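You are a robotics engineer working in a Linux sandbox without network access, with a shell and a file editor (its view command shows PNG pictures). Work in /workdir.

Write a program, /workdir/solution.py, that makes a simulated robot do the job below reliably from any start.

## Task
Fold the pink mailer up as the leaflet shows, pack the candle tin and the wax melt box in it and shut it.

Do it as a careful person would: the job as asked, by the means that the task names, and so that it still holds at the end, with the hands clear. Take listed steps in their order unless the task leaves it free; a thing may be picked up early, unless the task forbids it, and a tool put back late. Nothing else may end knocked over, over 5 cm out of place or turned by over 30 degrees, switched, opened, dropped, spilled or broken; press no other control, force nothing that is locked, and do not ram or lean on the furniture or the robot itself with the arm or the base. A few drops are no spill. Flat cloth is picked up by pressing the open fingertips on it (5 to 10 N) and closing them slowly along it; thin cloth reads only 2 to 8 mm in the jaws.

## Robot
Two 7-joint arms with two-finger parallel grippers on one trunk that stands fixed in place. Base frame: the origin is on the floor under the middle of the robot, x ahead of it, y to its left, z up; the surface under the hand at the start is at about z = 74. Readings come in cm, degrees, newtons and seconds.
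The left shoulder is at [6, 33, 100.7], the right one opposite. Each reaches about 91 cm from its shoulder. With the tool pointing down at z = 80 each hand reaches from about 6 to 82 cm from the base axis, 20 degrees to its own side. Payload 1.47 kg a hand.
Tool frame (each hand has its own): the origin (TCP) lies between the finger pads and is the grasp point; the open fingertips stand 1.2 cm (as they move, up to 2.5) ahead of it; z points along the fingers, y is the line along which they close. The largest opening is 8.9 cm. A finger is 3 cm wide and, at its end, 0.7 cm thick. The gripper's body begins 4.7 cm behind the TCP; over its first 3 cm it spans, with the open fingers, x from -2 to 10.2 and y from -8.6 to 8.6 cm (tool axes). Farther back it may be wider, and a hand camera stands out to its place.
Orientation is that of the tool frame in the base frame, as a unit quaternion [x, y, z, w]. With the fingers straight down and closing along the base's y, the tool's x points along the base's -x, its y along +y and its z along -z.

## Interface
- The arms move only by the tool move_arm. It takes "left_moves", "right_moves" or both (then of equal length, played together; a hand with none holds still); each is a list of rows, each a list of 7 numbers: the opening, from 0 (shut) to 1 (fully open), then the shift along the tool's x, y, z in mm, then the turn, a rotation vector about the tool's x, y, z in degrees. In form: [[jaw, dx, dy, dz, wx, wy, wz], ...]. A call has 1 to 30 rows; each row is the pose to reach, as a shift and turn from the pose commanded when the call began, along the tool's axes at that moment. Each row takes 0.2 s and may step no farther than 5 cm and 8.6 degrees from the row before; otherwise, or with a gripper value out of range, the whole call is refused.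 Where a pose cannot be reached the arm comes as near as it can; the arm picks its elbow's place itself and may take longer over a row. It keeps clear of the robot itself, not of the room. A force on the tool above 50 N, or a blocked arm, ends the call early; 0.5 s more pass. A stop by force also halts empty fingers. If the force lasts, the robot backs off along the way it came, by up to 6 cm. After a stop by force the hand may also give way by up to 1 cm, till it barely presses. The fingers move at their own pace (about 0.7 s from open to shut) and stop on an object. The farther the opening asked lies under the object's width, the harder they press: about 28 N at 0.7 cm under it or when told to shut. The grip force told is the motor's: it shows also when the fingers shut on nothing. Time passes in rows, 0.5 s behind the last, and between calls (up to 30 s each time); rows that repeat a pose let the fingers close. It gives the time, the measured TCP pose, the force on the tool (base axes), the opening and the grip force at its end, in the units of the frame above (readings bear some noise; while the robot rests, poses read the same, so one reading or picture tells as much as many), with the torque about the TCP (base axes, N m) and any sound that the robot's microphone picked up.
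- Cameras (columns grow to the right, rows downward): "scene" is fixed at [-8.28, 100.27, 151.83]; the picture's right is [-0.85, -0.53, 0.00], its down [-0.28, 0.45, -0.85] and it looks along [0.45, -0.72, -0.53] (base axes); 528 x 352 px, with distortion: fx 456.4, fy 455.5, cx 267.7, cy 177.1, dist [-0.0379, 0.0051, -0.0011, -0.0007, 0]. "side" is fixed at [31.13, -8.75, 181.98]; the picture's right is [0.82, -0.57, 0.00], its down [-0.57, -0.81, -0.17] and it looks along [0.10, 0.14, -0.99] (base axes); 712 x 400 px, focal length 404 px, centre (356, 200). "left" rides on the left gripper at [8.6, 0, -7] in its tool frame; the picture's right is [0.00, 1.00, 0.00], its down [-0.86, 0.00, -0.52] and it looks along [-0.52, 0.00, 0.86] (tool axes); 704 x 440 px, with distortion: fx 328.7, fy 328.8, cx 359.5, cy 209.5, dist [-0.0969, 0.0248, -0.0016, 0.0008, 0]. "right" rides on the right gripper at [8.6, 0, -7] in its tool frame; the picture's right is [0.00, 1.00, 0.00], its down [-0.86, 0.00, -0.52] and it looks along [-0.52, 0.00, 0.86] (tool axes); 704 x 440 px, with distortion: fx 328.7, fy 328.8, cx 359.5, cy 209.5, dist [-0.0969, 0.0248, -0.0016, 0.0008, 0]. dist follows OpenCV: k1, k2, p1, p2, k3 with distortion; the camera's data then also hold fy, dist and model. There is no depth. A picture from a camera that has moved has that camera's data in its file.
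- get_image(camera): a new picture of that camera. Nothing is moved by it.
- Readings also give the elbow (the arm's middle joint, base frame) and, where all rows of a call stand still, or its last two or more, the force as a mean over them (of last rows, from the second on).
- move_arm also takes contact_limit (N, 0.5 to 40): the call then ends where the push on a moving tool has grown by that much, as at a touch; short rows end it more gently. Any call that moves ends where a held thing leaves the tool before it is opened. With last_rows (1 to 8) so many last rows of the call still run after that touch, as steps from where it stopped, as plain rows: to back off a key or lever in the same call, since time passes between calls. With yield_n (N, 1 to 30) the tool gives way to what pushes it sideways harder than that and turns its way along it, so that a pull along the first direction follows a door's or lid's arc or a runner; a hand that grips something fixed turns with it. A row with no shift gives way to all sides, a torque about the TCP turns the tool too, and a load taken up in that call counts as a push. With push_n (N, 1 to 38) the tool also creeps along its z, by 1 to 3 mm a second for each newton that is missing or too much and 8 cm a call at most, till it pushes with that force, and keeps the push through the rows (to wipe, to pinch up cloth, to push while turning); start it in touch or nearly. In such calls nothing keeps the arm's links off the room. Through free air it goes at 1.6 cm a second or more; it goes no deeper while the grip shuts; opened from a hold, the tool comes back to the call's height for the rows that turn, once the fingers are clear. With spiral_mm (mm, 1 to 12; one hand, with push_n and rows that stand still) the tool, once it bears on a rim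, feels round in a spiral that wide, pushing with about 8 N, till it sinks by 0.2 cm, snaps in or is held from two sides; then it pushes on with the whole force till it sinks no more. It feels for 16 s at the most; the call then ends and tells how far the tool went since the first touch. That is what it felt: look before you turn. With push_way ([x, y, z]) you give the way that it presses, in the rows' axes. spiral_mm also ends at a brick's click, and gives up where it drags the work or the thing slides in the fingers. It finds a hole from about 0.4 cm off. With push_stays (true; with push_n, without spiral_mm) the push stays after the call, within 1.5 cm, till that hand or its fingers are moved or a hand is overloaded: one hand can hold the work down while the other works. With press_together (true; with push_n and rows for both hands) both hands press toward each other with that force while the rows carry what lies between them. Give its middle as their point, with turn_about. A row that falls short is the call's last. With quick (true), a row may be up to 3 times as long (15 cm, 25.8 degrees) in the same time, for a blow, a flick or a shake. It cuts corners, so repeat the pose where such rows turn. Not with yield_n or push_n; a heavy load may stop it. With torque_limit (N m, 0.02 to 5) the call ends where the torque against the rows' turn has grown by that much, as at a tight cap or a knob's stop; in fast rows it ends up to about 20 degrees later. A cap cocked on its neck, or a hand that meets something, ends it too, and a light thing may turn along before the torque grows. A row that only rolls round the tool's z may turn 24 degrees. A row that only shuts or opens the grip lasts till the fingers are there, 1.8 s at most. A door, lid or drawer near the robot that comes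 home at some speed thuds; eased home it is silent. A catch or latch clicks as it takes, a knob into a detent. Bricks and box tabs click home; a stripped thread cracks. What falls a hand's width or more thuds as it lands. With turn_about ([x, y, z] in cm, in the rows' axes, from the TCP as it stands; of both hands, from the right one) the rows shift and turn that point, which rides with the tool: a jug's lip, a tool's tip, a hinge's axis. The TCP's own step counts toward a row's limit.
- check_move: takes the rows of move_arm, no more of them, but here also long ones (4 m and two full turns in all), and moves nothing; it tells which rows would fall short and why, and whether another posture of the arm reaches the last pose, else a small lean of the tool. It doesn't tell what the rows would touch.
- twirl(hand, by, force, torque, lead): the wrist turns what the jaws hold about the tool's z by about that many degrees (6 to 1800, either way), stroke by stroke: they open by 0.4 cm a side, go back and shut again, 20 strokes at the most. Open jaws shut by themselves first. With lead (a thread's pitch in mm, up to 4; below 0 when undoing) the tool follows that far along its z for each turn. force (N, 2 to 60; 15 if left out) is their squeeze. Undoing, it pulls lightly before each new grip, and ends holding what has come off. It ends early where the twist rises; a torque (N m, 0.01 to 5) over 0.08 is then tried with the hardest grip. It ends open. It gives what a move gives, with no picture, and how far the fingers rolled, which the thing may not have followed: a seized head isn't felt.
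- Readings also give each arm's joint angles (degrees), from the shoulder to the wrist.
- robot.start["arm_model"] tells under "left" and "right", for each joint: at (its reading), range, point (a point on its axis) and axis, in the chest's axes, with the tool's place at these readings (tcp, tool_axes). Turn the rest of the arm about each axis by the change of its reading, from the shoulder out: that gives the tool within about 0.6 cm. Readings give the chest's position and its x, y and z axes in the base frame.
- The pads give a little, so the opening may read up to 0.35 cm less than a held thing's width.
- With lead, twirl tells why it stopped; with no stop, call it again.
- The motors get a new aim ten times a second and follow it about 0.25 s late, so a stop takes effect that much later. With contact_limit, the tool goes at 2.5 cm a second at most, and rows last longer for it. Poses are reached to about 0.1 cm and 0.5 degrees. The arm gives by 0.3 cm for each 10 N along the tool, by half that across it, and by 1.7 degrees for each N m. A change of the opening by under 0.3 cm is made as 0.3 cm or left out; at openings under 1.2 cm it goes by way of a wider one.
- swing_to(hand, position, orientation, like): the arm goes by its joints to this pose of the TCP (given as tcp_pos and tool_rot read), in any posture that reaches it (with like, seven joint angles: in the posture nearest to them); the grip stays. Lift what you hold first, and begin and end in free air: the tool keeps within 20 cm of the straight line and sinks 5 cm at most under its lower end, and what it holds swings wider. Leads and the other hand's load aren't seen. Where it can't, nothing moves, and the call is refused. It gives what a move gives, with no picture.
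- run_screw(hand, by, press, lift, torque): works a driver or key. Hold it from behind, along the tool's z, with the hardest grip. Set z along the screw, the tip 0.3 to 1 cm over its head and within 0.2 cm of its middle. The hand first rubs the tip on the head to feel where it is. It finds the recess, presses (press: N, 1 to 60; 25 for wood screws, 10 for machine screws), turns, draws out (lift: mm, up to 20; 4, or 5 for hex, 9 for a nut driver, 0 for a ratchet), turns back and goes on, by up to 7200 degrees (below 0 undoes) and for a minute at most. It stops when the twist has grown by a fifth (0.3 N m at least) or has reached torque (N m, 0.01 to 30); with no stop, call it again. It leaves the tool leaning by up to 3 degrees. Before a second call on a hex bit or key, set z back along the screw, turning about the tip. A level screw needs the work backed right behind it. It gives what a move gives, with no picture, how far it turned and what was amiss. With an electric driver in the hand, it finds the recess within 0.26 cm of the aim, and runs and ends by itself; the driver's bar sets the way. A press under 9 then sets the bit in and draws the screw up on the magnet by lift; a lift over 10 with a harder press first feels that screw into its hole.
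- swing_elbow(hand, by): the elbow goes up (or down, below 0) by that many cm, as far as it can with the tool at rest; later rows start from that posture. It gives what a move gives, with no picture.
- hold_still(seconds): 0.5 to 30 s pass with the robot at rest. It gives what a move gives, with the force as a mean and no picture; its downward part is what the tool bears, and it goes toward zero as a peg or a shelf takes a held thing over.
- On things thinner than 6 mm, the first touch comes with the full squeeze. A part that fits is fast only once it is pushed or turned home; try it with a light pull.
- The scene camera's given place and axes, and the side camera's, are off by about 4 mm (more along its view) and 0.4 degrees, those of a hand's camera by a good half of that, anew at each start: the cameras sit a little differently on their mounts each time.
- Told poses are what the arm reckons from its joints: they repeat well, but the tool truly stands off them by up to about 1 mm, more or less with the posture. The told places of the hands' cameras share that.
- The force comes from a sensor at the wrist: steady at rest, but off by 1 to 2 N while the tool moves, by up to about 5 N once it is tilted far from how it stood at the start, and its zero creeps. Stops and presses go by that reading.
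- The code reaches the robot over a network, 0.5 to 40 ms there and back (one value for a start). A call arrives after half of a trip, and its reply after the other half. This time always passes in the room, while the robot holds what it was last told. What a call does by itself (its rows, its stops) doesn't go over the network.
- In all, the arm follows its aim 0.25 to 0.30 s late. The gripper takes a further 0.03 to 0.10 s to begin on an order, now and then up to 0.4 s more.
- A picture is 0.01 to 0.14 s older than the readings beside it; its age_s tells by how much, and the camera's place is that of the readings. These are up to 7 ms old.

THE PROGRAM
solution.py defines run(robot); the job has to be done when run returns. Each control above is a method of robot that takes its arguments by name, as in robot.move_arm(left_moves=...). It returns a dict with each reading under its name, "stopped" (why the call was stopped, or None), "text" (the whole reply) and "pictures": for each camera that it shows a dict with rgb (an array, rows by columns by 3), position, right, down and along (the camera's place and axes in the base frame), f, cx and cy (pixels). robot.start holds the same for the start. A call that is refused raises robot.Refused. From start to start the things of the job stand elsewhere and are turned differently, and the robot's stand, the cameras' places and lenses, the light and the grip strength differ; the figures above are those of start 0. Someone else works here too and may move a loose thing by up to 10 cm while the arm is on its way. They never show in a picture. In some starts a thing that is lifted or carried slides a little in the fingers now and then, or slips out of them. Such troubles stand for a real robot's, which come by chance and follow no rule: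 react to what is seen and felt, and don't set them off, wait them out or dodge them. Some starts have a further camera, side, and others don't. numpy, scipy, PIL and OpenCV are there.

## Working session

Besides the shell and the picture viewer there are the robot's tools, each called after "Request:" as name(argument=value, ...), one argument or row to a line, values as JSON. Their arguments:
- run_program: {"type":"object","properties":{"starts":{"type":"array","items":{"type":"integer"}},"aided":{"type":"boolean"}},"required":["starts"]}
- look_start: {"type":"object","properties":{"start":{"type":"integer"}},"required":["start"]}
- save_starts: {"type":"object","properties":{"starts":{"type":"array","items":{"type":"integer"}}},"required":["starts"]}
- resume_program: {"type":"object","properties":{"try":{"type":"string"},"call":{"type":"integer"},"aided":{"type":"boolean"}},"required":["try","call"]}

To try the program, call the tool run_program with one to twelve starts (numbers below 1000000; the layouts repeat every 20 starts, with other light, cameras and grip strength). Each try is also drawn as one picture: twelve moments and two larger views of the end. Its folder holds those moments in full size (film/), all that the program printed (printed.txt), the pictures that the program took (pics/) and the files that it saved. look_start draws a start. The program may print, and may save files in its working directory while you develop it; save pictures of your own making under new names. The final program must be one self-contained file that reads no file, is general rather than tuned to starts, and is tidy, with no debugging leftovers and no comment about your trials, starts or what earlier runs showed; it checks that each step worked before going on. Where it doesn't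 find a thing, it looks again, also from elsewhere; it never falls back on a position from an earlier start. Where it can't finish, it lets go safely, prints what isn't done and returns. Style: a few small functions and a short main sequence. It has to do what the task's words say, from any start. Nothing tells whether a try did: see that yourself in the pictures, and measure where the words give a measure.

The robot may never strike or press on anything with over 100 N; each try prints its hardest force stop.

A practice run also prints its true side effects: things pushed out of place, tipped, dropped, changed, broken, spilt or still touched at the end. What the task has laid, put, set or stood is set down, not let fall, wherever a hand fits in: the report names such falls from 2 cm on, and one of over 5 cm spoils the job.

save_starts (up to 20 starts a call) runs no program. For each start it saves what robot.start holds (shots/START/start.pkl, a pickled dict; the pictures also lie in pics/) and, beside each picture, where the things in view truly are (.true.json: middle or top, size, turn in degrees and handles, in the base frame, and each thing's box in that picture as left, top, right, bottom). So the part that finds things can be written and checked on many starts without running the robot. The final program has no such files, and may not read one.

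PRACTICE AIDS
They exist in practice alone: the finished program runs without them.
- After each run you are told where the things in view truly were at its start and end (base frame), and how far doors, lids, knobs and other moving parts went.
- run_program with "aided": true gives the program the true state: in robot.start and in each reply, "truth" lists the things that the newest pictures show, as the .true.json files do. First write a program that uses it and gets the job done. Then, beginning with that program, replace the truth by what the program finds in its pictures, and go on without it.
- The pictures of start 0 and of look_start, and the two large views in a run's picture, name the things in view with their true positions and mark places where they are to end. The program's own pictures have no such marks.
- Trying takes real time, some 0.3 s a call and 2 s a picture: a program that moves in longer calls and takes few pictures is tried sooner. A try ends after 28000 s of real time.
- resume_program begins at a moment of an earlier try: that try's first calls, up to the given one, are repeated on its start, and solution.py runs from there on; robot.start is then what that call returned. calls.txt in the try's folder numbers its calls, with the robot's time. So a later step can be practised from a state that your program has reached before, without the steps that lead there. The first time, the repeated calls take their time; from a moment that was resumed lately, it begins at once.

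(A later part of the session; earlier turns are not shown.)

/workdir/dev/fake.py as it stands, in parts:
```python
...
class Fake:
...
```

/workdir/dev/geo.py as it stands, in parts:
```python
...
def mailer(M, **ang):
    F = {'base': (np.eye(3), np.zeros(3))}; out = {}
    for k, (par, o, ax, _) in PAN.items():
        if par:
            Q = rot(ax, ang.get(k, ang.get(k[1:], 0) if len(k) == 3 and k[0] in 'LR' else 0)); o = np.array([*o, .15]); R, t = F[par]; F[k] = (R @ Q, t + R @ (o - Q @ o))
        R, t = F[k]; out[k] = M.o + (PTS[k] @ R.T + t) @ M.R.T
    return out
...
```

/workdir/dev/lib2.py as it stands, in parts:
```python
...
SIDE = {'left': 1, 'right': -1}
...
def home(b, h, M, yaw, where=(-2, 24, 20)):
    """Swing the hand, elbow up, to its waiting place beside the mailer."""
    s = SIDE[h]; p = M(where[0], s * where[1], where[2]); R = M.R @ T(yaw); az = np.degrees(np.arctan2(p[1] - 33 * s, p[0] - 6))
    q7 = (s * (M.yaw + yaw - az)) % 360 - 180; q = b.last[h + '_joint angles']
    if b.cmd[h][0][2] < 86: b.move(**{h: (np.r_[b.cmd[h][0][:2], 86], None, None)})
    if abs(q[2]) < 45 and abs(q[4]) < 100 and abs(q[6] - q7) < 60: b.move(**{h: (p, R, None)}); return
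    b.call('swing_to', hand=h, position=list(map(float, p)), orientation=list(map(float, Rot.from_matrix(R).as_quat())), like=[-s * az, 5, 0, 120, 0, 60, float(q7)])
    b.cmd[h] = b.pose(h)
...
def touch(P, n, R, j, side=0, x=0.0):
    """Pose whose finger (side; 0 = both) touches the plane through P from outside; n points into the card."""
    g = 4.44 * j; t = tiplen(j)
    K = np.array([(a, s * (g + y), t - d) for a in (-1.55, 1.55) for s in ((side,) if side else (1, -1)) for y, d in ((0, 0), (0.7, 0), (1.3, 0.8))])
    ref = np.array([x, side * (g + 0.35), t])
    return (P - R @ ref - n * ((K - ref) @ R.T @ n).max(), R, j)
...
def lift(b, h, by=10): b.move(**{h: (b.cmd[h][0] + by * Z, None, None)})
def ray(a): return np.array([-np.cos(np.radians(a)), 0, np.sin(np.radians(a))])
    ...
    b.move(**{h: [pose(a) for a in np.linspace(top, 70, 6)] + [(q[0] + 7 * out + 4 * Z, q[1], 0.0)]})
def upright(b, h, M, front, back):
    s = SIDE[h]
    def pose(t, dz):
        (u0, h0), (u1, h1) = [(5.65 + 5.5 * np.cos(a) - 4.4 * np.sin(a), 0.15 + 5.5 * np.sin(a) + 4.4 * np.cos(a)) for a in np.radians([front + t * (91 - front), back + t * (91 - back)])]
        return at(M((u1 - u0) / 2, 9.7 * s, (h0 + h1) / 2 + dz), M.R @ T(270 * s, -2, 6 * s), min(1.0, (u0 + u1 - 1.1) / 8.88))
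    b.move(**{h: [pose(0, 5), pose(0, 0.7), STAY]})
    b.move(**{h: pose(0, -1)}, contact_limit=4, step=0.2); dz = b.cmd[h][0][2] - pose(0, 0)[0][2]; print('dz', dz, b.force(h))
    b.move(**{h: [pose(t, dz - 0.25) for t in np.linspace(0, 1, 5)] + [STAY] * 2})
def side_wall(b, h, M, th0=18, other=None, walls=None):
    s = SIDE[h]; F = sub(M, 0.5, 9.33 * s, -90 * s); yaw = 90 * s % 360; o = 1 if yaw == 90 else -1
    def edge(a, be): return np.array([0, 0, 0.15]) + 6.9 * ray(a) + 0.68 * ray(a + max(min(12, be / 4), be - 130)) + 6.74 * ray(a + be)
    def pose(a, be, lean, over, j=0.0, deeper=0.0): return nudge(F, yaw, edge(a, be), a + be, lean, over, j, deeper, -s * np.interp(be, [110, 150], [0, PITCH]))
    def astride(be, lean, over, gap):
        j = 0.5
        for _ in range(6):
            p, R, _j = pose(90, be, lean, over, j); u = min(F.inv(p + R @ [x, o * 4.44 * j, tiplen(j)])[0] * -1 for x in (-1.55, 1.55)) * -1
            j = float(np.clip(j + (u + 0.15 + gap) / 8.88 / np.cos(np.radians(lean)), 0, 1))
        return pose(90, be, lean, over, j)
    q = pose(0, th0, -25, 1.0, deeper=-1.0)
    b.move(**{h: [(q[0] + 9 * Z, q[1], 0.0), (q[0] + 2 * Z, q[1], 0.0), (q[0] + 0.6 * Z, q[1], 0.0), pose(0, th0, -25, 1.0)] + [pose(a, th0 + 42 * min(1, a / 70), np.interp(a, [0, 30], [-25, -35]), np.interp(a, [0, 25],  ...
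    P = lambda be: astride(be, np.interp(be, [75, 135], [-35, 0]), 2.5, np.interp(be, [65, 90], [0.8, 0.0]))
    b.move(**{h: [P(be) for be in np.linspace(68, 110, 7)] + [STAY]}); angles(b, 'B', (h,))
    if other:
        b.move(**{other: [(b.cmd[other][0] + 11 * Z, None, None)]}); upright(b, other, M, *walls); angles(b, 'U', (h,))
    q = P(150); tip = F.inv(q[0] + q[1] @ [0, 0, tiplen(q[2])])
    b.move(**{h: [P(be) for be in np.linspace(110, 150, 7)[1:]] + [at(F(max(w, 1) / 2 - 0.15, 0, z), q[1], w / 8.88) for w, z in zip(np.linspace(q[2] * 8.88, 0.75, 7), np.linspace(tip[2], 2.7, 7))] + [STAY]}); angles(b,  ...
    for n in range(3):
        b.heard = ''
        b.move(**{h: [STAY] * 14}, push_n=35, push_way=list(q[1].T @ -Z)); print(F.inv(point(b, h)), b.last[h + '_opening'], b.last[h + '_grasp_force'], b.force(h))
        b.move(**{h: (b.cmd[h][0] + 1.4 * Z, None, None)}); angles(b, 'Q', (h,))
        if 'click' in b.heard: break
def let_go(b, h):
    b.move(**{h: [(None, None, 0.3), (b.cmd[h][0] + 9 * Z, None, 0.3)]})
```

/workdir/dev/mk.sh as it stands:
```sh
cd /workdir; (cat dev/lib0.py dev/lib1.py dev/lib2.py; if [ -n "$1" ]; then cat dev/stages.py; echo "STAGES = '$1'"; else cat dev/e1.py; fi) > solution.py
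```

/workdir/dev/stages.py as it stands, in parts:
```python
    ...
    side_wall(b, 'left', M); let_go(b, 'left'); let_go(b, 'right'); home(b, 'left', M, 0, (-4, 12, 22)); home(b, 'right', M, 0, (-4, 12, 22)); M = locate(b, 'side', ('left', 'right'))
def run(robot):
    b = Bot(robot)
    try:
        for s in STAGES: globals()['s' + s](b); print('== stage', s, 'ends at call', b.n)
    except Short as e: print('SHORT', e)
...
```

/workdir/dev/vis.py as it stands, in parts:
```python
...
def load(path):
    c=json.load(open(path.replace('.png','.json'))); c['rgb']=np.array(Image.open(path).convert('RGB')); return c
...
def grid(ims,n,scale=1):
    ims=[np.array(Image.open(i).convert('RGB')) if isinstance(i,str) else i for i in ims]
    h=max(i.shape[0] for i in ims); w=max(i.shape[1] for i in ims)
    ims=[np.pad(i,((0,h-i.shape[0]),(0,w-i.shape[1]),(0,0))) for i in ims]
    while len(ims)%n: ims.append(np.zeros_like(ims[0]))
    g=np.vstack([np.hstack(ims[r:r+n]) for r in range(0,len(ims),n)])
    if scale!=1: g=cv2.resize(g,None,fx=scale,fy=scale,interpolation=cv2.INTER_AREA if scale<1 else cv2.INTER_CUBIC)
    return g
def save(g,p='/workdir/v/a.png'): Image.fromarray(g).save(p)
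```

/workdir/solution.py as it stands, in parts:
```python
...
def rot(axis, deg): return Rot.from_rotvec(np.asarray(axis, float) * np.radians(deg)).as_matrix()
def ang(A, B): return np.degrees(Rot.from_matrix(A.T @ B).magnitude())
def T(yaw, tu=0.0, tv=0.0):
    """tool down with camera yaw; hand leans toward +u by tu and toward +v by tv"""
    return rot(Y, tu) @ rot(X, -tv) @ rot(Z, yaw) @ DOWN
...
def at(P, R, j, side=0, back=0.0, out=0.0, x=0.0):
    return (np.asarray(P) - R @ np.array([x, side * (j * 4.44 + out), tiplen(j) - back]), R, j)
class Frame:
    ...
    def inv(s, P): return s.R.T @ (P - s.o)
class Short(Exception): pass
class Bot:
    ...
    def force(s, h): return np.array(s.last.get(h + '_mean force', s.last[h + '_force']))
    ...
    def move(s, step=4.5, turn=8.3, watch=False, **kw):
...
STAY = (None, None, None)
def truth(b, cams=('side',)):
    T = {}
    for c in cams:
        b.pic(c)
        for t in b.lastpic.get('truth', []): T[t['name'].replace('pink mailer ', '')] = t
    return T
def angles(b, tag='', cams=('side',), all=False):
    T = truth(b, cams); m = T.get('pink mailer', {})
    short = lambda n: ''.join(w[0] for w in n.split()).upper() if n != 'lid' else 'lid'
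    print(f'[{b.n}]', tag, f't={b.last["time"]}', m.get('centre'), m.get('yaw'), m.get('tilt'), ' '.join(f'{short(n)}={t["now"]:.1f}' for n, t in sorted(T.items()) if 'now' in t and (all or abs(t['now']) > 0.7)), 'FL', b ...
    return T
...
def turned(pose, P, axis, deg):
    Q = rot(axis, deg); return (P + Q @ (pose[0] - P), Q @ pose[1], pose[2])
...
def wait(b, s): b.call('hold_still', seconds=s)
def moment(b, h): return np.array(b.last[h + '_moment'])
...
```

```bash
cd /workdir; ls runs | tail -5; ls runs/052*; cat runs/052*/printed.txt | cut -c1-260; ls runs/052*/pics; cat dev/geo.py; cat dev/vis.py
```

```text
048_start16
049_start19
050_start19
051_start19
052_start19
calls.txt
film
film.png
log.txt
pics
printed.txt
solution.py
[1] s3 t=271.4 [39.7, 8.8, 74.2] -90.0 0 BW=71.2 FW=76.3 LBE=77.7 LFE=78.8 lid=0.9 RBE=76.9 RFE=78.3 RIW=15.7 RWT=1.1 TF=1.6 FL [0.4 0.4 0.4] FR [-0.3  0.7 -0.2]
== stage e ends at call 16
[17] s4 t=316.8 [39.7, 8.8, 74.1] -90.0 0 BW=64.4 FW=68.3 LBE=88.2 LFE=89.4 LIW=17.6 LWT=-0.8 lid=0.8 RBE=76.8 RFE=78.3 FL [1.1 1.  0.6] FR [-0.3  0.5 -0.5]
[27] B t=342.5 [39.7, 8.8, 74.1] -90.0 0 BW=64.2 FW=68.3 LBE=88.3 LFE=89.4 lid=0.8 RBE=89.3 RFE=89.3 RIW=97.1 ROW=89.6 RWT=11.1 FL [-0.3 -0.1 12.9] FR [0.3 0.5 1.7]
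dz -0.016981222215889602 [0.9 0.4 1.6]
[32] U t=354.1 [39.6, 8.8, 74.1] -89.0 0 BW=78.9 LBE=87.9 LFE=89.3 LWT=-0.8 RBE=89.3 RFE=89.5 RIW=98.6 ROW=89.3 RWT=9.0 FL [0.39 0.57 4.79] FR [-0.47  0.39  1.49]
[34] D t=357.5 [39.6, 8.8, 74.1] -89.0 0 BW=79.3 FW=91.0 LBE=87.6 LFE=89.0 RBE=90.0 RFE=90.1 RIW=123.7 ROW=90.4 RWT=50.8 FL [0.1 1.  5. ] FR [-2.4 -5.3 24. ]
1.25 14.6
[ 0.5  -0.24  1.93] 1.12 12.2 [-2.3  -6.91 30.04]
[37] Q t=361.6 [39.5, 8.7, 74.1] -89.0 0 BW=80.5 FW=91.2 LBE=85.0 LFE=87.5 RBE=90.0 RFE=90.0 RIW=121.7 ROW=90.4 RWT=56.2 FL [-1.   0.5  4.9] FR [1.5 2.4 0.2]
[ 0.31 -0.04  1.81] 1.04 11.4 [ -4.95 -10.41  32.4 ]
[40] Q t=365.8 [39.5, 8.6, 74.2] -90.0 0 BW=81.0 FW=91.2 LBE=84.0 LFE=86.5 RBE=90.0 RFE=90.0 RIW=119.8 ROW=90.3 RWT=59.1 FL [-0.7  0.7  4.4] FR [1.2 0.3 1.7]
[ 0.25 -0.02  1.75] 0.99 10.2 [ -4.15 -11.47  32.19]
[43] Q t=369.9 [39.5, 8.6, 74.2] -90.0 0 BW=81.5 FW=91.2 LBE=84.5 LFE=87.0 RBE=89.9 RFE=89.8 RIW=116.7 ROW=90.2 RWT=63.0 FL [-1.4  1.   5.6] FR [ 2.1 -0.4  0.1]
== stage 4 ends at call 44
[45] s5 t=370.9 [39.4, 8.8, 74.4] -89.0 1 BW=81.6 FW=91.2 LBE=85.0 LFE=87.4 lid=-1.1 RBE=89.9 RFE=89.8 RIW=116.9 ROW=90.3 RWT=62.8 FL [0.3 0.4 0.2] FR [-0.3  0.5  0.6]
[49] B t=384.9 [39.5, 8.7, 74.2] -90.0 1 FW=91.1 LBE=89.4 LFE=89.5 LIW=57.3 LOW=89.2 LWT=52.8 RBE=89.9 RFE=89.8 RIW=117.8 ROW=90.3 RWT=61.9 FL [0.1 0.4 2.3] FR [0.1 0.1 0.6]
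[51] D t=388.8 [39.5, 8.7, 74.2] -90.0 0 FW=91.1 LBE=89.6 LFE=89.6 LIW=110.2 LOW=90.0 LWT=69.9 RBE=89.9 RFE=89.9 RIW=117.8 ROW=90.3 RWT=61.9 FL [-2.  -0.8 15.9] FR [ 0.6  0.  -0.3]
0.96 10.2
[0.42 0.1  1.62] 0.96 17.9 [-0.77  0.5  30.4 ]
[54] Q t=393.0 [39.4, 9.0, 74.5] -89.0 1 BW=82.8 FW=91.0 LBE=89.6 LFE=89.5 LIW=102.6 LOW=89.8 LWT=77.7 RBE=89.9 RFE=89.9 RIW=117.8 ROW=90.3 RWT=61.9 FL [ 1.2 -1.  -2.8] FR [-1.2  1.9  3.3]
  # 55 heard: click, click
[0.38 0.09 1.57] 0.96 18.3 [-1.49  2.9  31.37]
[57] Q t=397.1 [39.5, 9.0, 74.6] -89.0 1 BW=84.0 FW=91.0 LBE=89.4 LFE=89.5 LIW=97.5 LOW=89.7 LWT=82.8 RBE=89.9 RFE=89.9 RIW=117.3 ROW=90.3 RWT=62.4 FL [ 1.3 -1.6 -3.1] FR [-1.8  2.1  3.4]
[63] side t=405.1 [33.0, 3.4, 88.6] -81.0 31 BW=87.8 FW=91.0 LIW=97.5 LOW=89.6 LWT=81.9 RBE=89.4 RFE=89.5 RIW=110.8 ROW=89.0 RWT=48.3 FL [0.2 0.3 0.2] FR [ 0.3  0.4 -0.5]
== stage 5 ends at call 63
155_scene.json
155_scene.png
156_scene.json
156_scene.png
173_scene.json
173_scene.png
174_scene.json
174_scene.png
185_right.json
185_right.png
191_right.json
191_right.png
193_right.json
193_right.png
196_right.json
196_right.png
199_right.json
199_right.png
202_right.json
202_right.png
204_scene.json
204_scene.png
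208_left.json
208_left.png
210_left.json
210_left.png
214_left.json
214_left.png
217_left.json
217_left.png
222_left.json
222_left.png
223_right.json
223_right.png
import numpy as np, sys
sys.path.insert(0, '/workdir/dev')
from lib0 import rot, T, at, tiplen, Frame, X, Y, Z
def hand_boxes(j):
    g = 4.44 * j; t = tiplen(j); B = {}
    for s in (1, -1):
        y = lambda a, b: tuple(sorted((s * a, s * b)))
        B[f'tip{s}'] = ((-1.55, 1.55), y(g, g + .7), (t - .8, t))
        B[f'fin{s}'] = ((-1.55, 1.55), y(g, g + 1.3), (t - 4, t - .8))
        B[f'mid{s}'] = ((-.7, .7), y(g + .3, g + 3.0), (t - 5.6, t - 4.0))
        B[f'link{s}'] = ((-.7, .7), y(g * .5, min(g + 4.8, 8.8)), (t - 7.4, t - 5.4))
    B['palm'] = ((-2.3, 2.3), (-4.7, 4.7), (-8, -4.4)); B['palm2'] = ((-3.3, 3.3), (-4.7, 4.7), (-12, -8))
    B['back'] = ((-5.6, -3), (-1.6, 1.6), (-11.5, -7.7)); B['cam'] = ((7.6, 10.8), (-1.5, 1.5), (-9.5, -6.0))
    B['brk'] = ((3, 9), (-.8, .8), (-10.5, -8.2)); B['flange'] = ((-3.7, 3.7), (-3.7, 3.7), (-18, -12)); B['wrist'] = ((-4.6, 4.6), (-4.6, 4.6), (-32, -18))
    return {k: np.array(v, float) for k, v in B.items()}
def hand_pts(pose):
    p, R, j = pose; out = {}
    for k, b in hand_boxes(j).items():
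        g = np.stack(np.meshgrid(*[np.linspace(a, c, max(2, int((c - a) / .7) + 1)) for a, c in b]), -1).reshape(-1, 3)
        out[k] = p + g @ R.T
    return out
def dist(pose, clouds, skip=()):
    p, R, j = pose; res = []
    for k, b in hand_boxes(j).items():
        if k.startswith(tuple(skip)) and skip: continue
        for n, P in clouds.items():
            q = np.abs((P - p) @ R - b.mean(1)) - (b[:, 1] - b[:, 0]) / 2
            res.append((float((np.linalg.norm(np.maximum(q, 0), axis=1) + np.minimum(q.max(1), 0)).min()), k, n))
    return sorted(res)
def fill(poly, res=.4):
    import cv2
    poly = np.array(poly, float); lo, hi = poly.min(0), poly.max(0)
    g = np.stack(np.meshgrid(np.arange(lo[0], hi[0] + res, res), np.arange(lo[1], hi[1] + res, res)), -1).reshape(-1, 2)
    c = poly.astype(np.float32); g = g[[cv2.pointPolygonTest(c, (float(a), float(b)), False) >= 0 for a, b in g]]
    e = [a + (b - a) * t for a, b in zip(poly, np.roll(poly, -1, 0)) for t in np.linspace(0, 1, int(np.linalg.norm(b - a) / .25) + 2)]
    return np.c_[np.vstack([g, e]), np.full(len(g) + len(e), .15)]
rect = lambda a, b, c, d: [(a, c), (b, c), (b, d), (a, d)]
PAN = {'base': (None, None, None, rect(-5.65, 5.65, -9.33, 9.33)),
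       'FW': ('base', (-5.65, 0), Y, rect(-12.5, -5.65, -9, 9)), 'BW': ('base', (5.65, 0), -Y, rect(5.65, 12.55, -9, 9)),
       'lid': ('BW', (12.55, 0), -Y, rect(12.55, 23.51, -8.2, 8.2)), 'TF': ('lid', (23.51, 0), -Y, [(23.51, -7.75), (28.5, -7.75), (29.75, -6), (29.75, 6), (28.5, 7.75), (23.51, 7.75)])}
for n, s in (('L', 1), ('R', -1)):
    m = lambda P: [(u, s * v) for u, v in P]
    ear = [(5.95, 9), (12.3, 9), (12.1, 11.8), (10.7, 14.2), (5.95, 14.2)]
    PAN[n + 'FE'] = ('FW', (0, 9 * s), s * X, m([(-u, v) for u, v in ear])); PAN[n + 'BE'] = ('BW', (0, 9 * s), s * X, m(ear))
    PAN[n + 'OW'] = ('base', (0, 9.33 * s), s * X, m(rect(-5.8, 5.8, 9.33, 16.23))); PAN[n + 'WT'] = (n + 'OW', (0, 16.23 * s), s * X, m(rect(-5.6, 5.6, 16.23, 16.91)))
    PAN[n + 'IW'] = (n + 'WT', (0, 16.91 * s), s * X, m([(-5.4, 16.91), (5.4, 16.91), (5.05, 23.65), (-5.05, 23.65)]))
    PAN[n + 'LW'] = ('lid', (0, 8.2 * s), s * X, m([(12.8, 8.2), (22.8, 8.2), (20.8, 14.2), (17.6, 14.2), (14.9, 11.8)]))
PTS = {k: fill(v[3]) for k, v in PAN.items()}
def mailer(M, **ang):
    F = {'base': (np.eye(3), np.zeros(3))}; out = {}
    for k, (par, o, ax, _) in PAN.items():
        if par:
            Q = rot(ax, ang.get(k, ang.get(k[1:], 0) if len(k) == 3 and k[0] in 'LR' else 0)); o = np.array([*o, .15]); R, t = F[par]; F[k] = (R @ Q, t + R @ (o - Q @ o))
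        R, t = F[k]; out[k] = M.o + (PTS[k] @ R.T + t) @ M.R.T
    return out
def report(pose, clouds, skip=('tip',), n=3, other=None):
    c = dict(clouds)
    if other is not None: c.update({'o.' + k: v for k, v in hand_pts(other).items()})
    low = sorted((float(v[:, 2].min() - 74), k, 'table') for k, v in hand_pts(pose).items() if not k.startswith(('tip', 'fin')))
    return ' '.join(f'{k}/{m}={d:.1f}' for d, k, m in sorted(dist(pose, c, skip) + low[:1])[:n])
import numpy as np, cv2, json, glob
from PIL import Image
def load(path):
    c=json.load(open(path.replace('.png','.json'))); c['rgb']=np.array(Image.open(path).convert('RGB')); return c
def project(c,P):
    d=np.asarray(P,float)-np.array(c['position']); z=d@np.array(c['along']); x=d@np.array(c['right'])/z; y=d@np.array(c['down'])/z
    k=c.get('dist')
    if k is not None:
        r2=np.minimum(x*x+y*y,3.0); g=1+k[0]*r2+k[1]*r2*r2
        x,y=x*g+2*k[2]*x*y+k[3]*(r2+2*x*x), y*g+k[2]*(r2+2*y*y)+2*k[3]*x*y
    return np.stack([c['cx']+c['f']*x, c['cy']+c.get('fy',c['f'])*y],-1), z
def ortho(c,o,yaw,z,ur,vr,res):
    a=np.radians(yaw); eu=np.array([np.cos(a),np.sin(a),0]); ev=np.array([-np.sin(a),np.cos(a),0])
    u=np.arange(ur[1],ur[0],-res); v=np.arange(vr[1],vr[0],-res)
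    P=np.array([o[0],o[1],z])+u[:,None,None]*eu+v[None,:,None]*ev
    px,zz=project(c,P); px=px.astype(np.float32); px[zz<0]=-1
    return cv2.remap(c['rgb'],px[...,0],px[...,1],cv2.INTER_CUBIC)
def grid(ims,n,scale=1):
    ims=[np.array(Image.open(i).convert('RGB')) if isinstance(i,str) else i for i in ims]
    h=max(i.shape[0] for i in ims); w=max(i.shape[1] for i in ims)
    ims=[np.pad(i,((0,h-i.shape[0]),(0,w-i.shape[1]),(0,0))) for i in ims]
    while len(ims)%n: ims.append(np.zeros_like(ims[0]))
    g=np.vstack([np.hstack(ims[r:r+n]) for r in range(0,len(ims),n)])
    if scale!=1: g=cv2.resize(g,None,fx=scale,fy=scale,interpolation=cv2.INTER_AREA if scale<1 else cv2.INTER_CUBIC)
    return g
def save(g,p='/workdir/v/a.png'): Image.fromarray(g).save(p)
```

```bash
cd /workdir; python3 -c "
import sys; sys.path.insert(0,'dev')
from vis import *
d='runs/052_start19/pics/'
ims=[load(d+n)['rgb'][::-1,::-1] for n in ('185_right.png','191_right.png','193_right.png','202_right.png')]
save(grid(ims,2))
"
```

```text
(no output)
```

View /workdir/v/a.png

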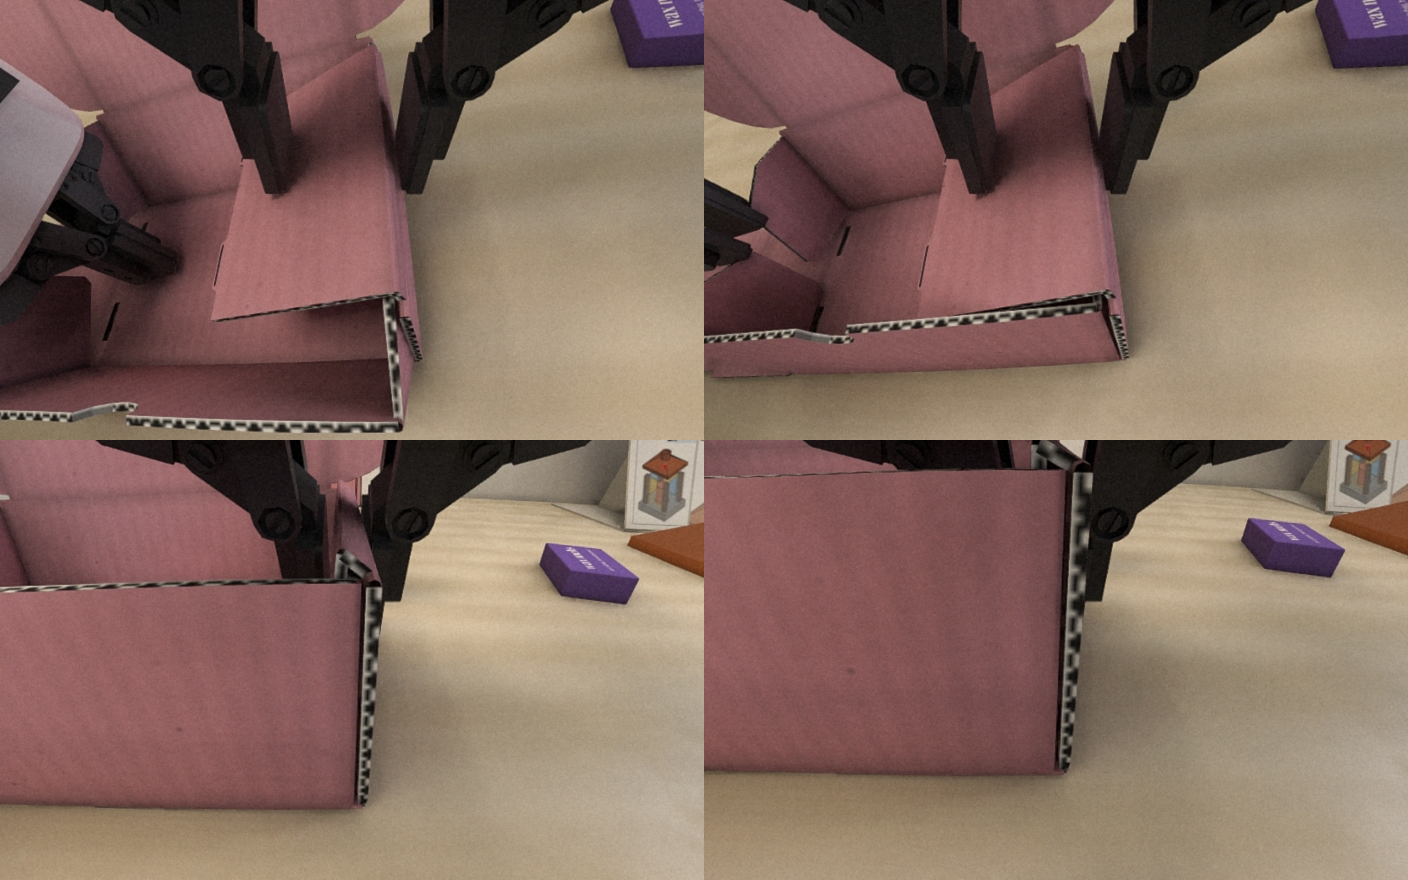

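View /workdir/runs/052_start19/film.png

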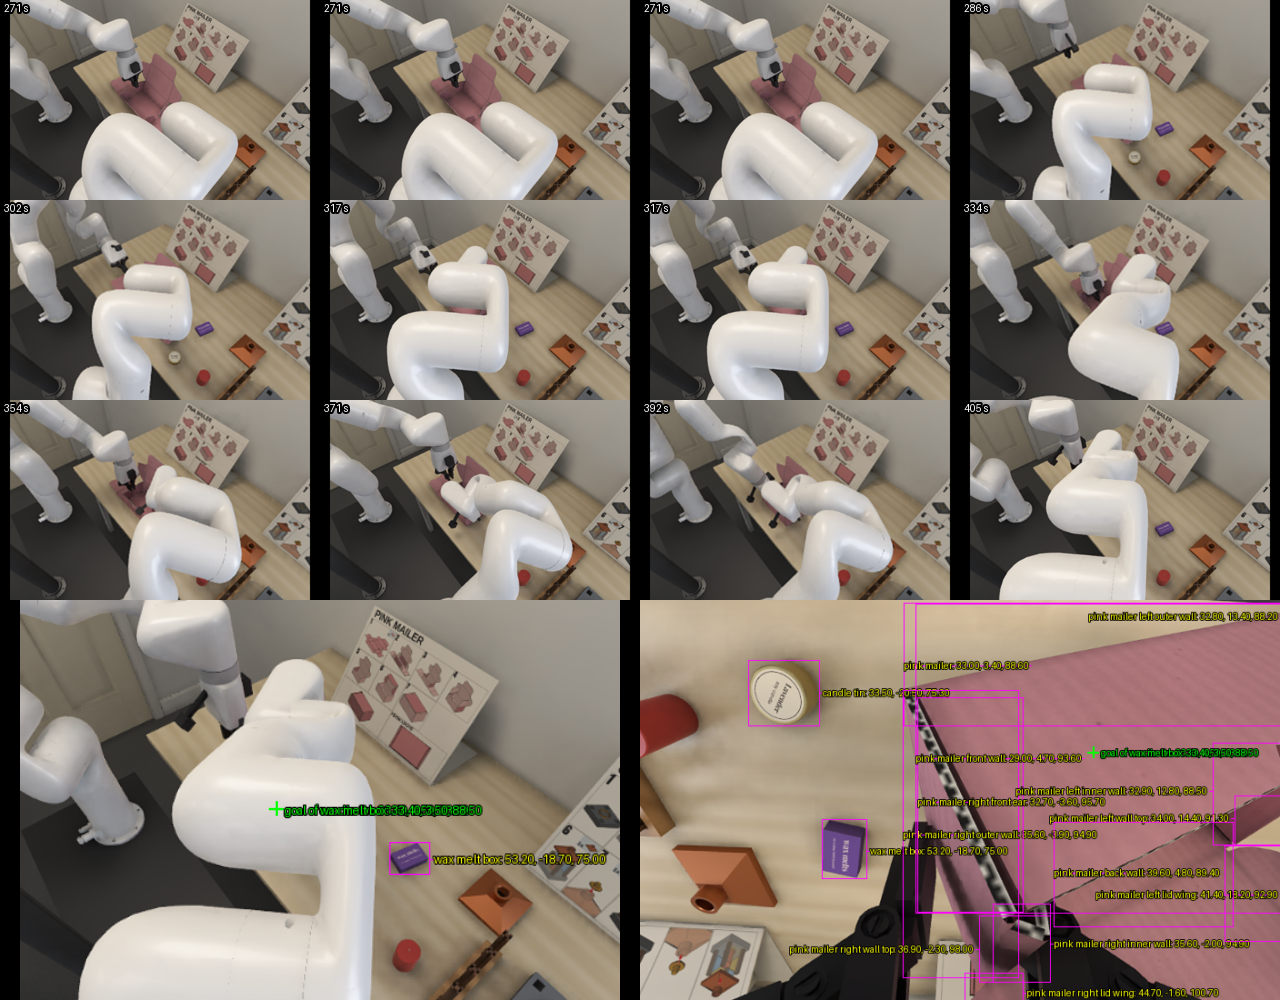

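```bash
cd /workdir; cat dev/fake.py dev/dry.py; python3 -c "
import json
for n in (19,3,11):
    t=json.load(open([f for f in __import__('glob').glob(f'shots/{n}/**/*scene.true.json',recursive=True)][0]))['things']
    for x in t:
        if 'mailer' not in x['name']: print(n,{k:v for k,v in x.items() if k!='box'})
"; sed -n '138,142p' runs/052_start19/calls.txt | cut -c1-150
```

```text
"""Offline stand-in for the robot: IK reach check and hand-hand clearance."""
import sys, pickle, numpy as np
sys.path.insert(0, '/workdir/dev')
from scipy.spatial.transform import Rotation as Rot
from kin import Arm
import geo
import os; VERB = os.environ.get('V')
class Fake:
    class Refused(Exception): pass
    def __init__(s, start=19):
        S = pickle.load(open(f'/workdir/shots/{start}/start.pkl', 'rb')); s.start = S; s.t = 0.0; s.n = 0; s.clouds = None; s.skip = ('tip', 'fin')
        s.arm = {h: Arm(h) for h in ('left', 'right')}; s.q = {h: np.radians(S[h + '_joint angles']) for h in s.arm}
        s.cmd = {h: (np.array(S[h + '_tcp_pos'], float), Rot.from_quat(S[h + '_tool_rot']).as_matrix(), 1.0) for h in s.arm}; s.tag = ''
    def reply(s, stopped=None):
        r = {'time': round(s.t, 1), 'stopped': stopped, 'text': ''}
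        for h, (p, R, j) in s.cmd.items():
            r.update({h + '_tcp_pos': p, h + '_tool_rot': Rot.from_matrix(R).as_quat(), h + '_force': [0, 0, 0], h + '_moment': [0, 0, 0], h + '_opening': max(0.3, j * 8.88), h + '_grasp_force': 20, h + '_joint angles': np.degrees(s.q[h])})
        return r
    def hold_still(s, seconds): s.t += seconds; return s.reply()
    def swing_to(s, hand, position, orientation, like):
        s.cmd[hand] = (np.array(position), Rot.from_quat(orientation).as_matrix(), s.cmd[hand][2]); s.t += 2.5
        s.q[hand], e = s.arm[hand].ik(*s.cmd[hand][:2], np.radians(like), 80)
        if e > 0.1: print('   ! swing', s.tag, hand, e)
        return s.reply()
    def move_arm(s, **kw):
        s.n += 1; c0 = dict(s.cmd); rows = {h: kw[h + '_moves'] for h in s.arm if h + '_moves' in kw}; N = len(next(iter(rows.values()))); s.t += 0.2 * N + 0.5
        worst = {h: (0, 0) for h in rows}; lim = {h: (99, 0) for h in rows}; near = (99,); nearm = (99,)
        for i in range(N):
            for h in rows:
                r = rows[h][i]; p0, R0, _ = c0[h]; a = s.arm[h]
                s.cmd[h] = (p0 + R0 @ np.array(r[1:4]) / 10, R0 @ Rot.from_rotvec(np.radians(r[4:])).as_matrix(), r[0])
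                s.q[h], e = a.ik(*s.cmd[h][:2], s.q[h], 25); worst[h] = max(worst[h], (e, i))
                m = np.degrees(np.minimum(s.q[h] - a.lim[:, 0], a.lim[:, 1] - s.q[h])); lim[h] = min(lim[h], (m.min(), int(m.argmin()) + 1))
            if i % 2 == 0 or i == N - 1:
                if np.linalg.norm(s.cmd['left'][0] - s.cmd['right'][0]) < 45:
                    near = min(near, geo.dist(s.cmd['left'], {'o': np.vstack(list(geo.hand_pts(s.cmd['right']).values()))[::3]})[0][:2])
                for h in rows:
                    if s.clouds is not None: nearm = min(nearm, geo.dist(s.cmd[h], s.clouds, s.skip)[0])
        msg = [f'{h} UNREACH {e:.1f}@{i}' for h, (e, i) in worst.items() if e > 0.1] + [f'{h} j{j} margin {m:.0f}' for h, (m, j) in lim.items() if m < 6]
        if near[0] < 4: msg.append(f'hands {near[0]:.1f} {near[1]}')
        if nearm[0] < 1.0: msg.append(f'card {nearm[0]:.1f} {nearm[1:]}')
        if VERB: msg.append(' '.join(str(np.degrees(s.q[h]).round().astype(int)) for h in rows))
        if msg: print(f'   !{s.n} {s.tag} t={s.t:.0f}', '; '.join(msg))
        if 'contact_limit' in kw: s.cmd = {h: ((c0[h][0] + s.cmd[h][0]) / 2, *s.cmd[h][1:]) for h in c0}
        return s.reply('touch' if 'contact_limit' in kw else None)
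import sys, os; sys.path.insert(0, '/workdir/dev'); os.chdir('/tmp')
from fake import Fake
import numpy as np
src = open('/workdir/solution.py').read(); ns = {}; exec(src, ns)
r = Fake(int(sys.argv[1]) if len(sys.argv) > 1 else 19); G = [float(a) for a in sys.argv[2:5]] or [41, 10, 0]
import geo
ST = {'s2': dict(FW=82), 'BW': dict(FW=82, BW=81), 's3': dict(FW=82, BW=81), 's4': dict(FW=82, BW=81, FE=80, BE=80)}
def locate(b, tag='', cams=None):
    b.ang = {'tuck flap': getattr(b, 'ang', {'tuck flap': -10})['tuck flap'] + (15 if cams else 0)}
    if tag: r.tag = 'after ' + tag
    M = ns['Frame'](*G)
    if tag in ST: r.clouds = {k: v[::2] for k, v in geo.mailer(M, **ST[tag]).items() if k in (('FW', 'LFE', 'RFE') if tag == 's2' else ('FW', 'BW', 'lid', 'TF', 'LLW', 'RLW'))}
    return M
def bear(b, h, force, reach=1.5): return b.cmd[h][0] - 0.7 * ns['Z'], -1.0 * ns['Z']
ns.update(locate=locate, bear=bear, angles=lambda b, tag='', *a, **k: setattr(r, 'tag', 'after ' + tag), print=lambda *a, **k: None, FAKE=r)
ns['run'](r); print('time', r.t)
19 {'name': 'candle tin', 'centre': [33.5, -20.5, 75.3], 'size': [5.4, 5.4, 2.6], 'yaw': -38.0, 'tilt': 0, 'foot_top_z': [74.0, 76.5]}
19 {'name': 'wax melt box', 'centre': [53.2, -18.7, 75.0], 'size': [7.2, 4.6, 2.0], 'yaw': -15.0, 'tilt': 0, 'foot_top_z': [74.0, 76.0]}
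19 {'name': 'grooved post', 'centre': [48.7, -44.0, 80.8], 'size': [1.6, 1.6, 12.4], 'yaw': -90.0, 'tilt': 0, 'foot_top_z': [74.6, 87.0]}
19 {'name': 'lantern roof', 'centre': [59.9, -38.0, 76.7], 'size': [11.2, 11.2, 5.5], 'yaw': -90.0, 'tilt': 0, 'foot_top_z': [74.0, 79.5]}
19 {'name': 'grooved post', 'centre': [44.2, -44.0, 80.8], 'size': [1.6, 1.6, 12.4], 'yaw': -90.0, 'tilt': 0, 'foot_top_z': [74.6, 87.0]}
19 {'name': 'grooved post', 'centre': [39.7, -44.0, 80.8], 'size': [1.6, 1.6, 12.4], 'yaw': -90.0, 'tilt': 0, 'foot_top_z': [74.6, 87.0]}
19 {'name': 'red pillar candle', 'centre': [35.9, -34.0, 77.5], 'size': [4.5, 4.5, 6.9], 'yaw': 90.0, 'tilt': 0, 'foot_top_z': [74.0, 80.9]}
19 {'name': 'post holder', 'centre': [41.9, -44.0, 75.2], 'size': [4.0, 18.0, 2.4], 'yaw': -90.0, 'tilt': 0, 'foot_top_z': [74.0, 76.4]}
3 {'name': 'candle tin', 'centre': [28.4, -18.3, 75.3], 'size': [5.4, 5.4, 2.6], 'yaw': -98.0, 'tilt': 0, 'foot_top_z': [74.0, 76.5]}
3 {'name': 'wax melt box', 'centre': [37.5, -13.2, 75.0], 'size': [7.2, 4.6, 2.0], 'yaw': -47.0, 'tilt': 0, 'foot_top_z': [74.0, 76.0]}
3 {'name': 'lantern roof', 'centre': [54.9, -38.0, 76.7], 'size': [11.2, 11.2, 5.5], 'yaw': -90.0, 'tilt': 0, 'foot_top_z': [74.0, 79.5]}
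3 {'name': 'grooved post', 'centre': [43.7, -44.0, 80.8], 'size': [1.6, 1.6, 12.4], 'yaw': -90.0, 'tilt': 0, 'foot_top_z': [74.6, 87.0]}
3 {'name': 'grooved post', 'centre': [39.2, -44.0, 80.8], 'size': [1.6, 1.6, 12.4], 'yaw': -90.0, 'tilt': 0, 'foot_top_z': [74.6, 87.0]}
3 {'name': 'leaflet', 'centre': [78.1, 19.1, 87.3], 'size': [42.0, 19.3, 26.5], 'yaw': -90.0, 'tilt': 0, 'foot_top_z': [74.0, 100.5]}
11 {'name': 'candle tin', 'centre': [57.9, 8.4, 75.3], 'size': [5.4, 5.4, 2.6], 'yaw': 80.0, 'tilt': 0, 'foot_top_z': [74.0, 76.5]}
11 {'name': 'wax melt box', 'centre': [51.4, -16.0, 75.0], 'size': [7.2, 4.6, 2.0], 'yaw': 52.0, 'tilt': 0, 'foot_top_z': [74.0, 76.0]}
138 315.6 s move_arm
139 316.8 s move_arm
140 316.8 s get_image
141 316.8 s get_image
142 322.8 s swing_to
```

```bash
cd /workdir; python3 - <<'E'
import re
s=open('dev/lib2.py').read()
a=s.index('def upright'); z=s.index('def side_wall')
s=s[:a]+'''def upright(b, h, M, front, back):
    s = SIDE[h]
    def pose(t, d=0.0):
        (u0, h0), (u1, h1) = [(5.65 + 5.7 * np.cos(a) - 4.1 * np.sin(a), 0.15 + 5.7 * np.sin(a) + 4.1 * np.cos(a)) for a in np.radians([front + t * (92 - front), back + t * (92 - back)])]
        R = M.R @ T(270 * s, -np.degrees(np.arctan2(h1 - h0, u0 + u1)), 6 * s)
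        return at(M((u1 - u0) / 2, 9.4 * s, (h0 + h1) / 2) + d, R, min(1.0, (u0 + u1 - 1.0) / 8.88))
    b.move(**{h: [pose(0, 5 * Z), pose(0, 0.7 * Z), STAY]}); m0 = moment(b, h)
    p, d = bear(b, h, 14); d = (d + p - pose(0)[0]) * Z; print('dz', p[2] - pose(0)[0][2], d, b.force(h), M.R.T @ (moment(b, h) - m0))
    b.move(**{h: [pose(t, d) for t in np.linspace(0, 1, 6)] + [STAY] * 2}); print(b.force(h), M.R.T @ (moment(b, h) - m0), b.last[h + '_opening'])
'''+s[z:]
s=s.replace("[STAY] * 14}, push_n=35","[STAY] * 25}, push_n=38").replace("        if 'click' in b.heard: break\n","        if 'click' in b.heard: return\n    raise Short('no click')\n")
open('dev/lib2.py','w').write(s)
open('dev/lib3.py','w').write('''def near_yaw(h, p, yaw, period):
    """The turn of the hand, of those a period apart, that lies nearest to camera-toward-robot within the wrist's range."""
    s = SIDE[h]; low = s * np.degrees(np.arctan2(p[1] - 33 * s, p[0] - 6)) + 25
    return s * (low + (s * yaw - low) % period)
def carry(b, h, p, yaw, width, off, pitch, M, u, v):
    R = rot(Z, yaw) @ T(0, -pitch); P = np.array([*p[:2], 74.0]) + rot(Z, yaw) @ [-off, 0, 0.45 + 1.55 * np.sin(np.radians(pitch))]
    q = at(P, R, width / 8.88); wide = min(1.0, (width + 2.2) / 8.88); grip = (width - 0.6) / 8.88
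    b.move(**{h: [(q[0] + 16 * Z, R, wide), (q[0] + 3 * Z, R, wide), (q[0], R, wide), STAY, (None, None, grip), STAY]}); print('grip', b.last[h + '_opening'], b.last[h + '_grasp_force'], b.force(h))
    G = M(u - off, v, 0.3) + (q[0][2] - 74) * Z; Q = M.R @ T(0, -pitch); G = G + (Q @ R.T @ ((q[0] - P) * [1, 1, 0]))
    b.move(**{h: [(q[0] + 11 * Z, R, grip), STAY, STAY]}); print('weight', b.force(h))
    b.move(**{h: [(G + 11 * Z - 4 * M.R @ X + (q[0] - G) @ (M.R @ Y) * (M.R @ Y), Q, grip), (G + 11 * Z - 1.5 * M.R @ X, Q, grip), (G + 8 * Z, Q, grip), (G + 0.7 * Z, Q, grip), STAY]}); print(b.force(h))
    b.move(**{h: (G - 0.8 * Z, Q, grip)}, contact_limit=4, step=0.2); print('set', b.cmd[h][0] - G)
    b.move(**{h: [(None, None, (width + 0.6) / 8.88), STAY, (b.cmd[h][0] + 10 * Z, None, None)]})
def shove(b, h, M, u, v0, v1):
    R = M.R @ T(0, -18, 15); q = lambda v, z: at(M(u, v - 4.5, z), R, 0.0)
    b.move(**{h: [q(v0 - 0.6, 11), STAY, STAY, q(v0 - 0.6, 1.4), q(v0, 1.4)]})
    b.move(**{h: [q(v1, 1.4), STAY, q(v1 - 0.8, 1.5), q(v1 - 0.8, 12)]}, step=1.0)
def brace(b, h, M):
    """Two fingertips press on a side wall's top."""
    s = SIDE[h]; R = M.R @ T(270 * s, 0, 20 * s); q = at(M(-2.2, 8.85 * s, 7.5), R, 0.4, x=-1.55)
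    b.move(**{h: [(q[0] + 5 * Z + 4 * s * M.R @ Y, R, 0.4), (q[0] + 0.7 * Z, R, 0.4), STAY]})
    p, d = bear(b, h, 14, 2.0); print('brace', p - q[0], d)
    b.move(**{h: [(p + d, None, None)] * 2}); print(b.force(h))
def lid_ray(M, a): return M.R @ ray(90 - a)
def lid_hinge(M, wall=88): return M(5.65, 0, 0.15) + 6.9 * lid_ray(M, wall - 90)
def twist_tuck(b, h, M, lid=-1, tuck=2):
    s = SIDE[h]; K = lid_hinge(M) + 10.96 * lid_ray(M, lid); R = M.R @ T(90 * s, -lid - tuck, 60 * s)
    R = M.R @ rot(Y, -lid - tuck) @ T(90 * s, 0, 60 * s); P = K + 3.2 * lid_ray(M, lid + tuck) + 5.0 * s * M.R @ Y
    g = (at(P, R, 0.0)[0], R, 0.0); z = R @ Z
    b.move(**{h: [(g[0] - 9 * z, R, 0.5), (g[0], R, 0.5), STAY, g, STAY]}); print('tuck grip', b.last[h + '_opening'], b.last[h + '_grasp_force'], b.force(h))
    b.move(**{h: [turned(g, K, -M.R @ Y, a) for a in np.linspace(0, 100, 14)] + [STAY] * 3}); print(b.force(h)); wait(b, 2)
    q = turned(g, K, -M.R @ Y, 55)
    b.move(**{h: [turned(g, K, -M.R @ Y, a) for a in np.linspace(100, 55, 7)] + [(None, None, 0.3), STAY, (q[0] - 9 * q[1] @ Z, None, None)]})
def wing(b, h, M, lid=-1, top=160):
    s = SIDE[h]; out = s * M.R @ Y; fwd = lid_ray(M, lid + 90); H = lid_hinge(M) + 7.0 * lid_ray(M, lid) + 8.2 * out; R = M.R @ T(90 * s, 0, 55 * s); r = 4.4
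    def pose(a, off=0.0):
        c, n = np.cos(np.radians(a)), np.sin(np.radians(a)); N = c * fwd - n * out
        j = (r * np.sin(np.radians(max(a, 90))) + np.interp(a, [90, 125], [1.4, 0.3])) / 8.88
        return touch(H + r * (c * out + n * fwd) - (0.15 + off) * N, N, R, j, s, 1.55)
    q = pose(0, 1.0)
    b.move(**{h: [(q[0] + 7 * out + 5 * Z, R, q[2]), q] + [pose(a) for a in np.linspace(0, top, 17)] + [STAY]}); print('wing', b.force(h), b.last[h + '_opening'], b.last[h + '_grasp_force'])
    wait(b, 6); angles(b, 'W', (h,)); q = pose(90, 0.5)
    b.move(**{h: [pose(a) for a in np.linspace(top, 100, 5)] + [q, (q[0] + 8 * out + 3 * Z, R, q[2])]})
def shut(b, h, M, tuck=52):
    C = lid_hinge(M); d = lambda a: lid_ray(M, a); s = SIDE[h]; path = np.array([(0, tuck, 3.5, 0), (12, tuck + 6, 3.5, 0), (25, 68, 3.5, 0), (35, 78, 3.5, 0), (42, 90, 3.5, 5), (48, 103, 3.4, 12), (53, 110, 3.2, 18), (61, 111, 3.0, 25), (67, 109, 2.9, 28)])
    def pose(t):
        th, ps, r, lean = [np.interp(t, range(len(path)), c) for c in path.T]; K = C + 10.96 * d(th); R = M.R @ T(270 * s, -lean)
        B = K + r * d(th + ps) + 0.15 * d(th + ps - 90); back = -d(90 + lean); n = d(th - 90)
        w = 5.0 if t <= 4 else ((K - B) @ n + 0.15) / (back @ n)
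        return at(B, R, w / 8.88, -s)
    q = pose(0)
    b.move(**{h: [(q[0] + 7 * Z, q[1], q[2]), (q[0] + 1 * Z, q[1], q[2])]})
    for a, z in ((0, 3), (3, 4), (4, 6), (6, 8)):
        b.move(**{h: [pose(t) for t in np.arange(a, z + 0.01, 0.34 - 0.09)] + [STAY]}); angles(b, f'L{z}', (h, 'scene')); print(b.last[h + '_opening'], b.last[h + '_grasp_force'])
    def press(th):
        R = M.R @ T(270 * s, -np.interp(th, [67, 80], [28, 0])); j = 0.75
        return touch(C + 7.3 * d(th) + 0.15 * d(th - 90), d(th + 90), R, j, s)
    b.move(**{h: [press(th) for th in np.linspace(68, 89, 12)] + [STAY]}); angles(b, 'L89', (h, 'scene'))
    b.move(**{h: [press(92)] * 3}); wait(b, 8); angles(b, 'L92', (h, 'scene'))
    b.move(**{h: [press(88), press(84), (press(84)[0] + 10 * Z, None, None)]}, step=1.5)
''')
s=open('dev/stages.py').read()
s=s.replace("def run(robot)",'''def s6(b):
    M = locate(b, 's6'); home(b, 'left', M, 0, (-4, 26, 20)); home(b, 'right', M, 0, (-4, 24, 16)); G = truth(b, ('scene', 'right')); t, w = G['candle tin'], G['wax melt box']
    carry(b, 'right', t['centre'], near_yaw('right', t['centre'], 0, 1), 5.4, 0, 18, M, 2.3, 0.3); shove(b, 'right', M, 2.3, 0.3, 4.9)
    b.move(right=(M(-5, -24, 16), None, None))
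    carry(b, 'right', w['centre'], near_yaw('right', w['centre'], w['yaw'], 180), 4.6, 2.0, 5, M, 0.3, -0.6)
    G = truth(b, ('right',)); M = locate(b, 'packed'); print([M.inv(np.array(G[n]['centre'])) for n in ('candle tin', 'wax melt box')])
    b.move(right=(M(-5, -24, 18), None, None))
def s7(b):
    M = locate(b, 's7'); home(b, 'right', M, -270); brace(b, 'right', M); home(b, 'left', M, 90, (0, 24, 24))
    twist_tuck(b, 'left', M); M = locate(b, 'tuck'); wing(b, 'left', M); lift(b, 'right', 4); b.move(right=(M(-2, -24, 20), None, None)); M = locate(b, 'wing')
def s8(b):
    M = locate(b, 's8'); home(b, 'left', M, 270); brace(b, 'left', M); home(b, 'right', M, -90); wing(b, 'right', M); M = locate(b, 'wing')
def s9(b):
    M = locate(b, 's9'); home(b, 'right', M, -270, (0, 16, 30)); shut(b, 'right', M, b.ang['tuck flap']); M = locate(b, 'shut', ('scene', 'right'))
    lift(b, 'left', 8); wait(b, 10); M = locate(b, 'end', ('scene', 'right'))
def run(robot)''')
open('dev/stages.py','w').write(s)
E
sed -i 's/dev\/lib2.py;/dev\/lib2.py dev\/lib3.py;/' dev/mk.sh
cat > dev/dry2.py <<'E'
import sys, os; sys.path.insert(0, '/workdir/dev'); os.chdir('/tmp')
from fake import Fake
import numpy as np, geo
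src = open('/workdir/solution.py').read(); ns = {}; exec(src, ns)
r = Fake(19); G = [float(a) for a in sys.argv[1:4]]
BOX = dict(FW=88, BW=88, FE=90, BE=90, OW=90, WT=82, IW=98)
ST = {'s6': BOX, 's7': BOX, 'tuck': dict(BOX, TF=52), 's8': dict(BOX, TF=52, LLW=95), 's9': dict(BOX, TF=52, LW=95)}
def locate(b, tag='', cams=None):
    b.ang = {'tuck flap': 52}; M = ns['Frame'](*G)
    if tag: r.tag = 'after ' + tag
    if tag in ST: r.clouds = {k: v[::2] for k, v in geo.mailer(M, **ST[tag]).items() if k != 'base' and not (tag == 's9' and k in ('lid', 'TF', 'LLW', 'RLW'))}
    return M
def bear(b, h, force, reach=1.5): return b.cmd[h][0] - 0.7 * ns['Z'], -0.3 * ns['Z']
ns.update(truth=lambda *a: {'candle tin': {'centre': [33.5, -20.5, 75.3]}, 'wax melt box': {'centre': [53.2, -18.7, 75], 'yaw': -15}}, locate=locate, bear=bear, angles=lambda b, tag='', *a, **k: setattr(r, 'tag', 'after ' + tag), print=lambda *a, **k: None, FAKE=r)
ns['run'](r); print('time', r.t)
E
sh dev/mk.sh 6789; python3 dev/dry2.py 39.7 8.8 0
```

```text
   !1 after s6 t=8 right j4 margin 5
   !2 after s6 t=9 right j4 margin 6
   !5 after s6 t=16 card 0.6 ('link1', 'LIW')
   !6 after s6 t=18 card 0.6 ('link-1', 'RWT')
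   !13 after s6 t=35 card 0.7 ('link-1', 'RIW')
   !17 after s7 t=47 card 0.7 ('mid-1', 'TF')
   !18 after s7 t=51 left j7 margin 4; card 0.7 ('mid-1', 'TF')
   !19 after s7 t=56 left j7 margin 4
   !20 after tuck t=62 card -0.7 ('palm', 'LLW')
   !21 after W t=70 card -0.7 ('palm', 'LLW')
   !26 after s8 t=85 card -0.7 ('palm', 'RLW')
   !27 after W t=93 card -0.7 ('palm', 'RLW')
   !32 after L6 t=108 right j7 margin 0
   !33 after L8 t=111 right j7 margin 2; hands 2.9 back
   !34 after L89 t=112 hands 3.0 back
   !35 after L92 t=122 hands 2.9 back
   !36 after shut t=123 hands 3.5 back
time 132.89999999999998
```

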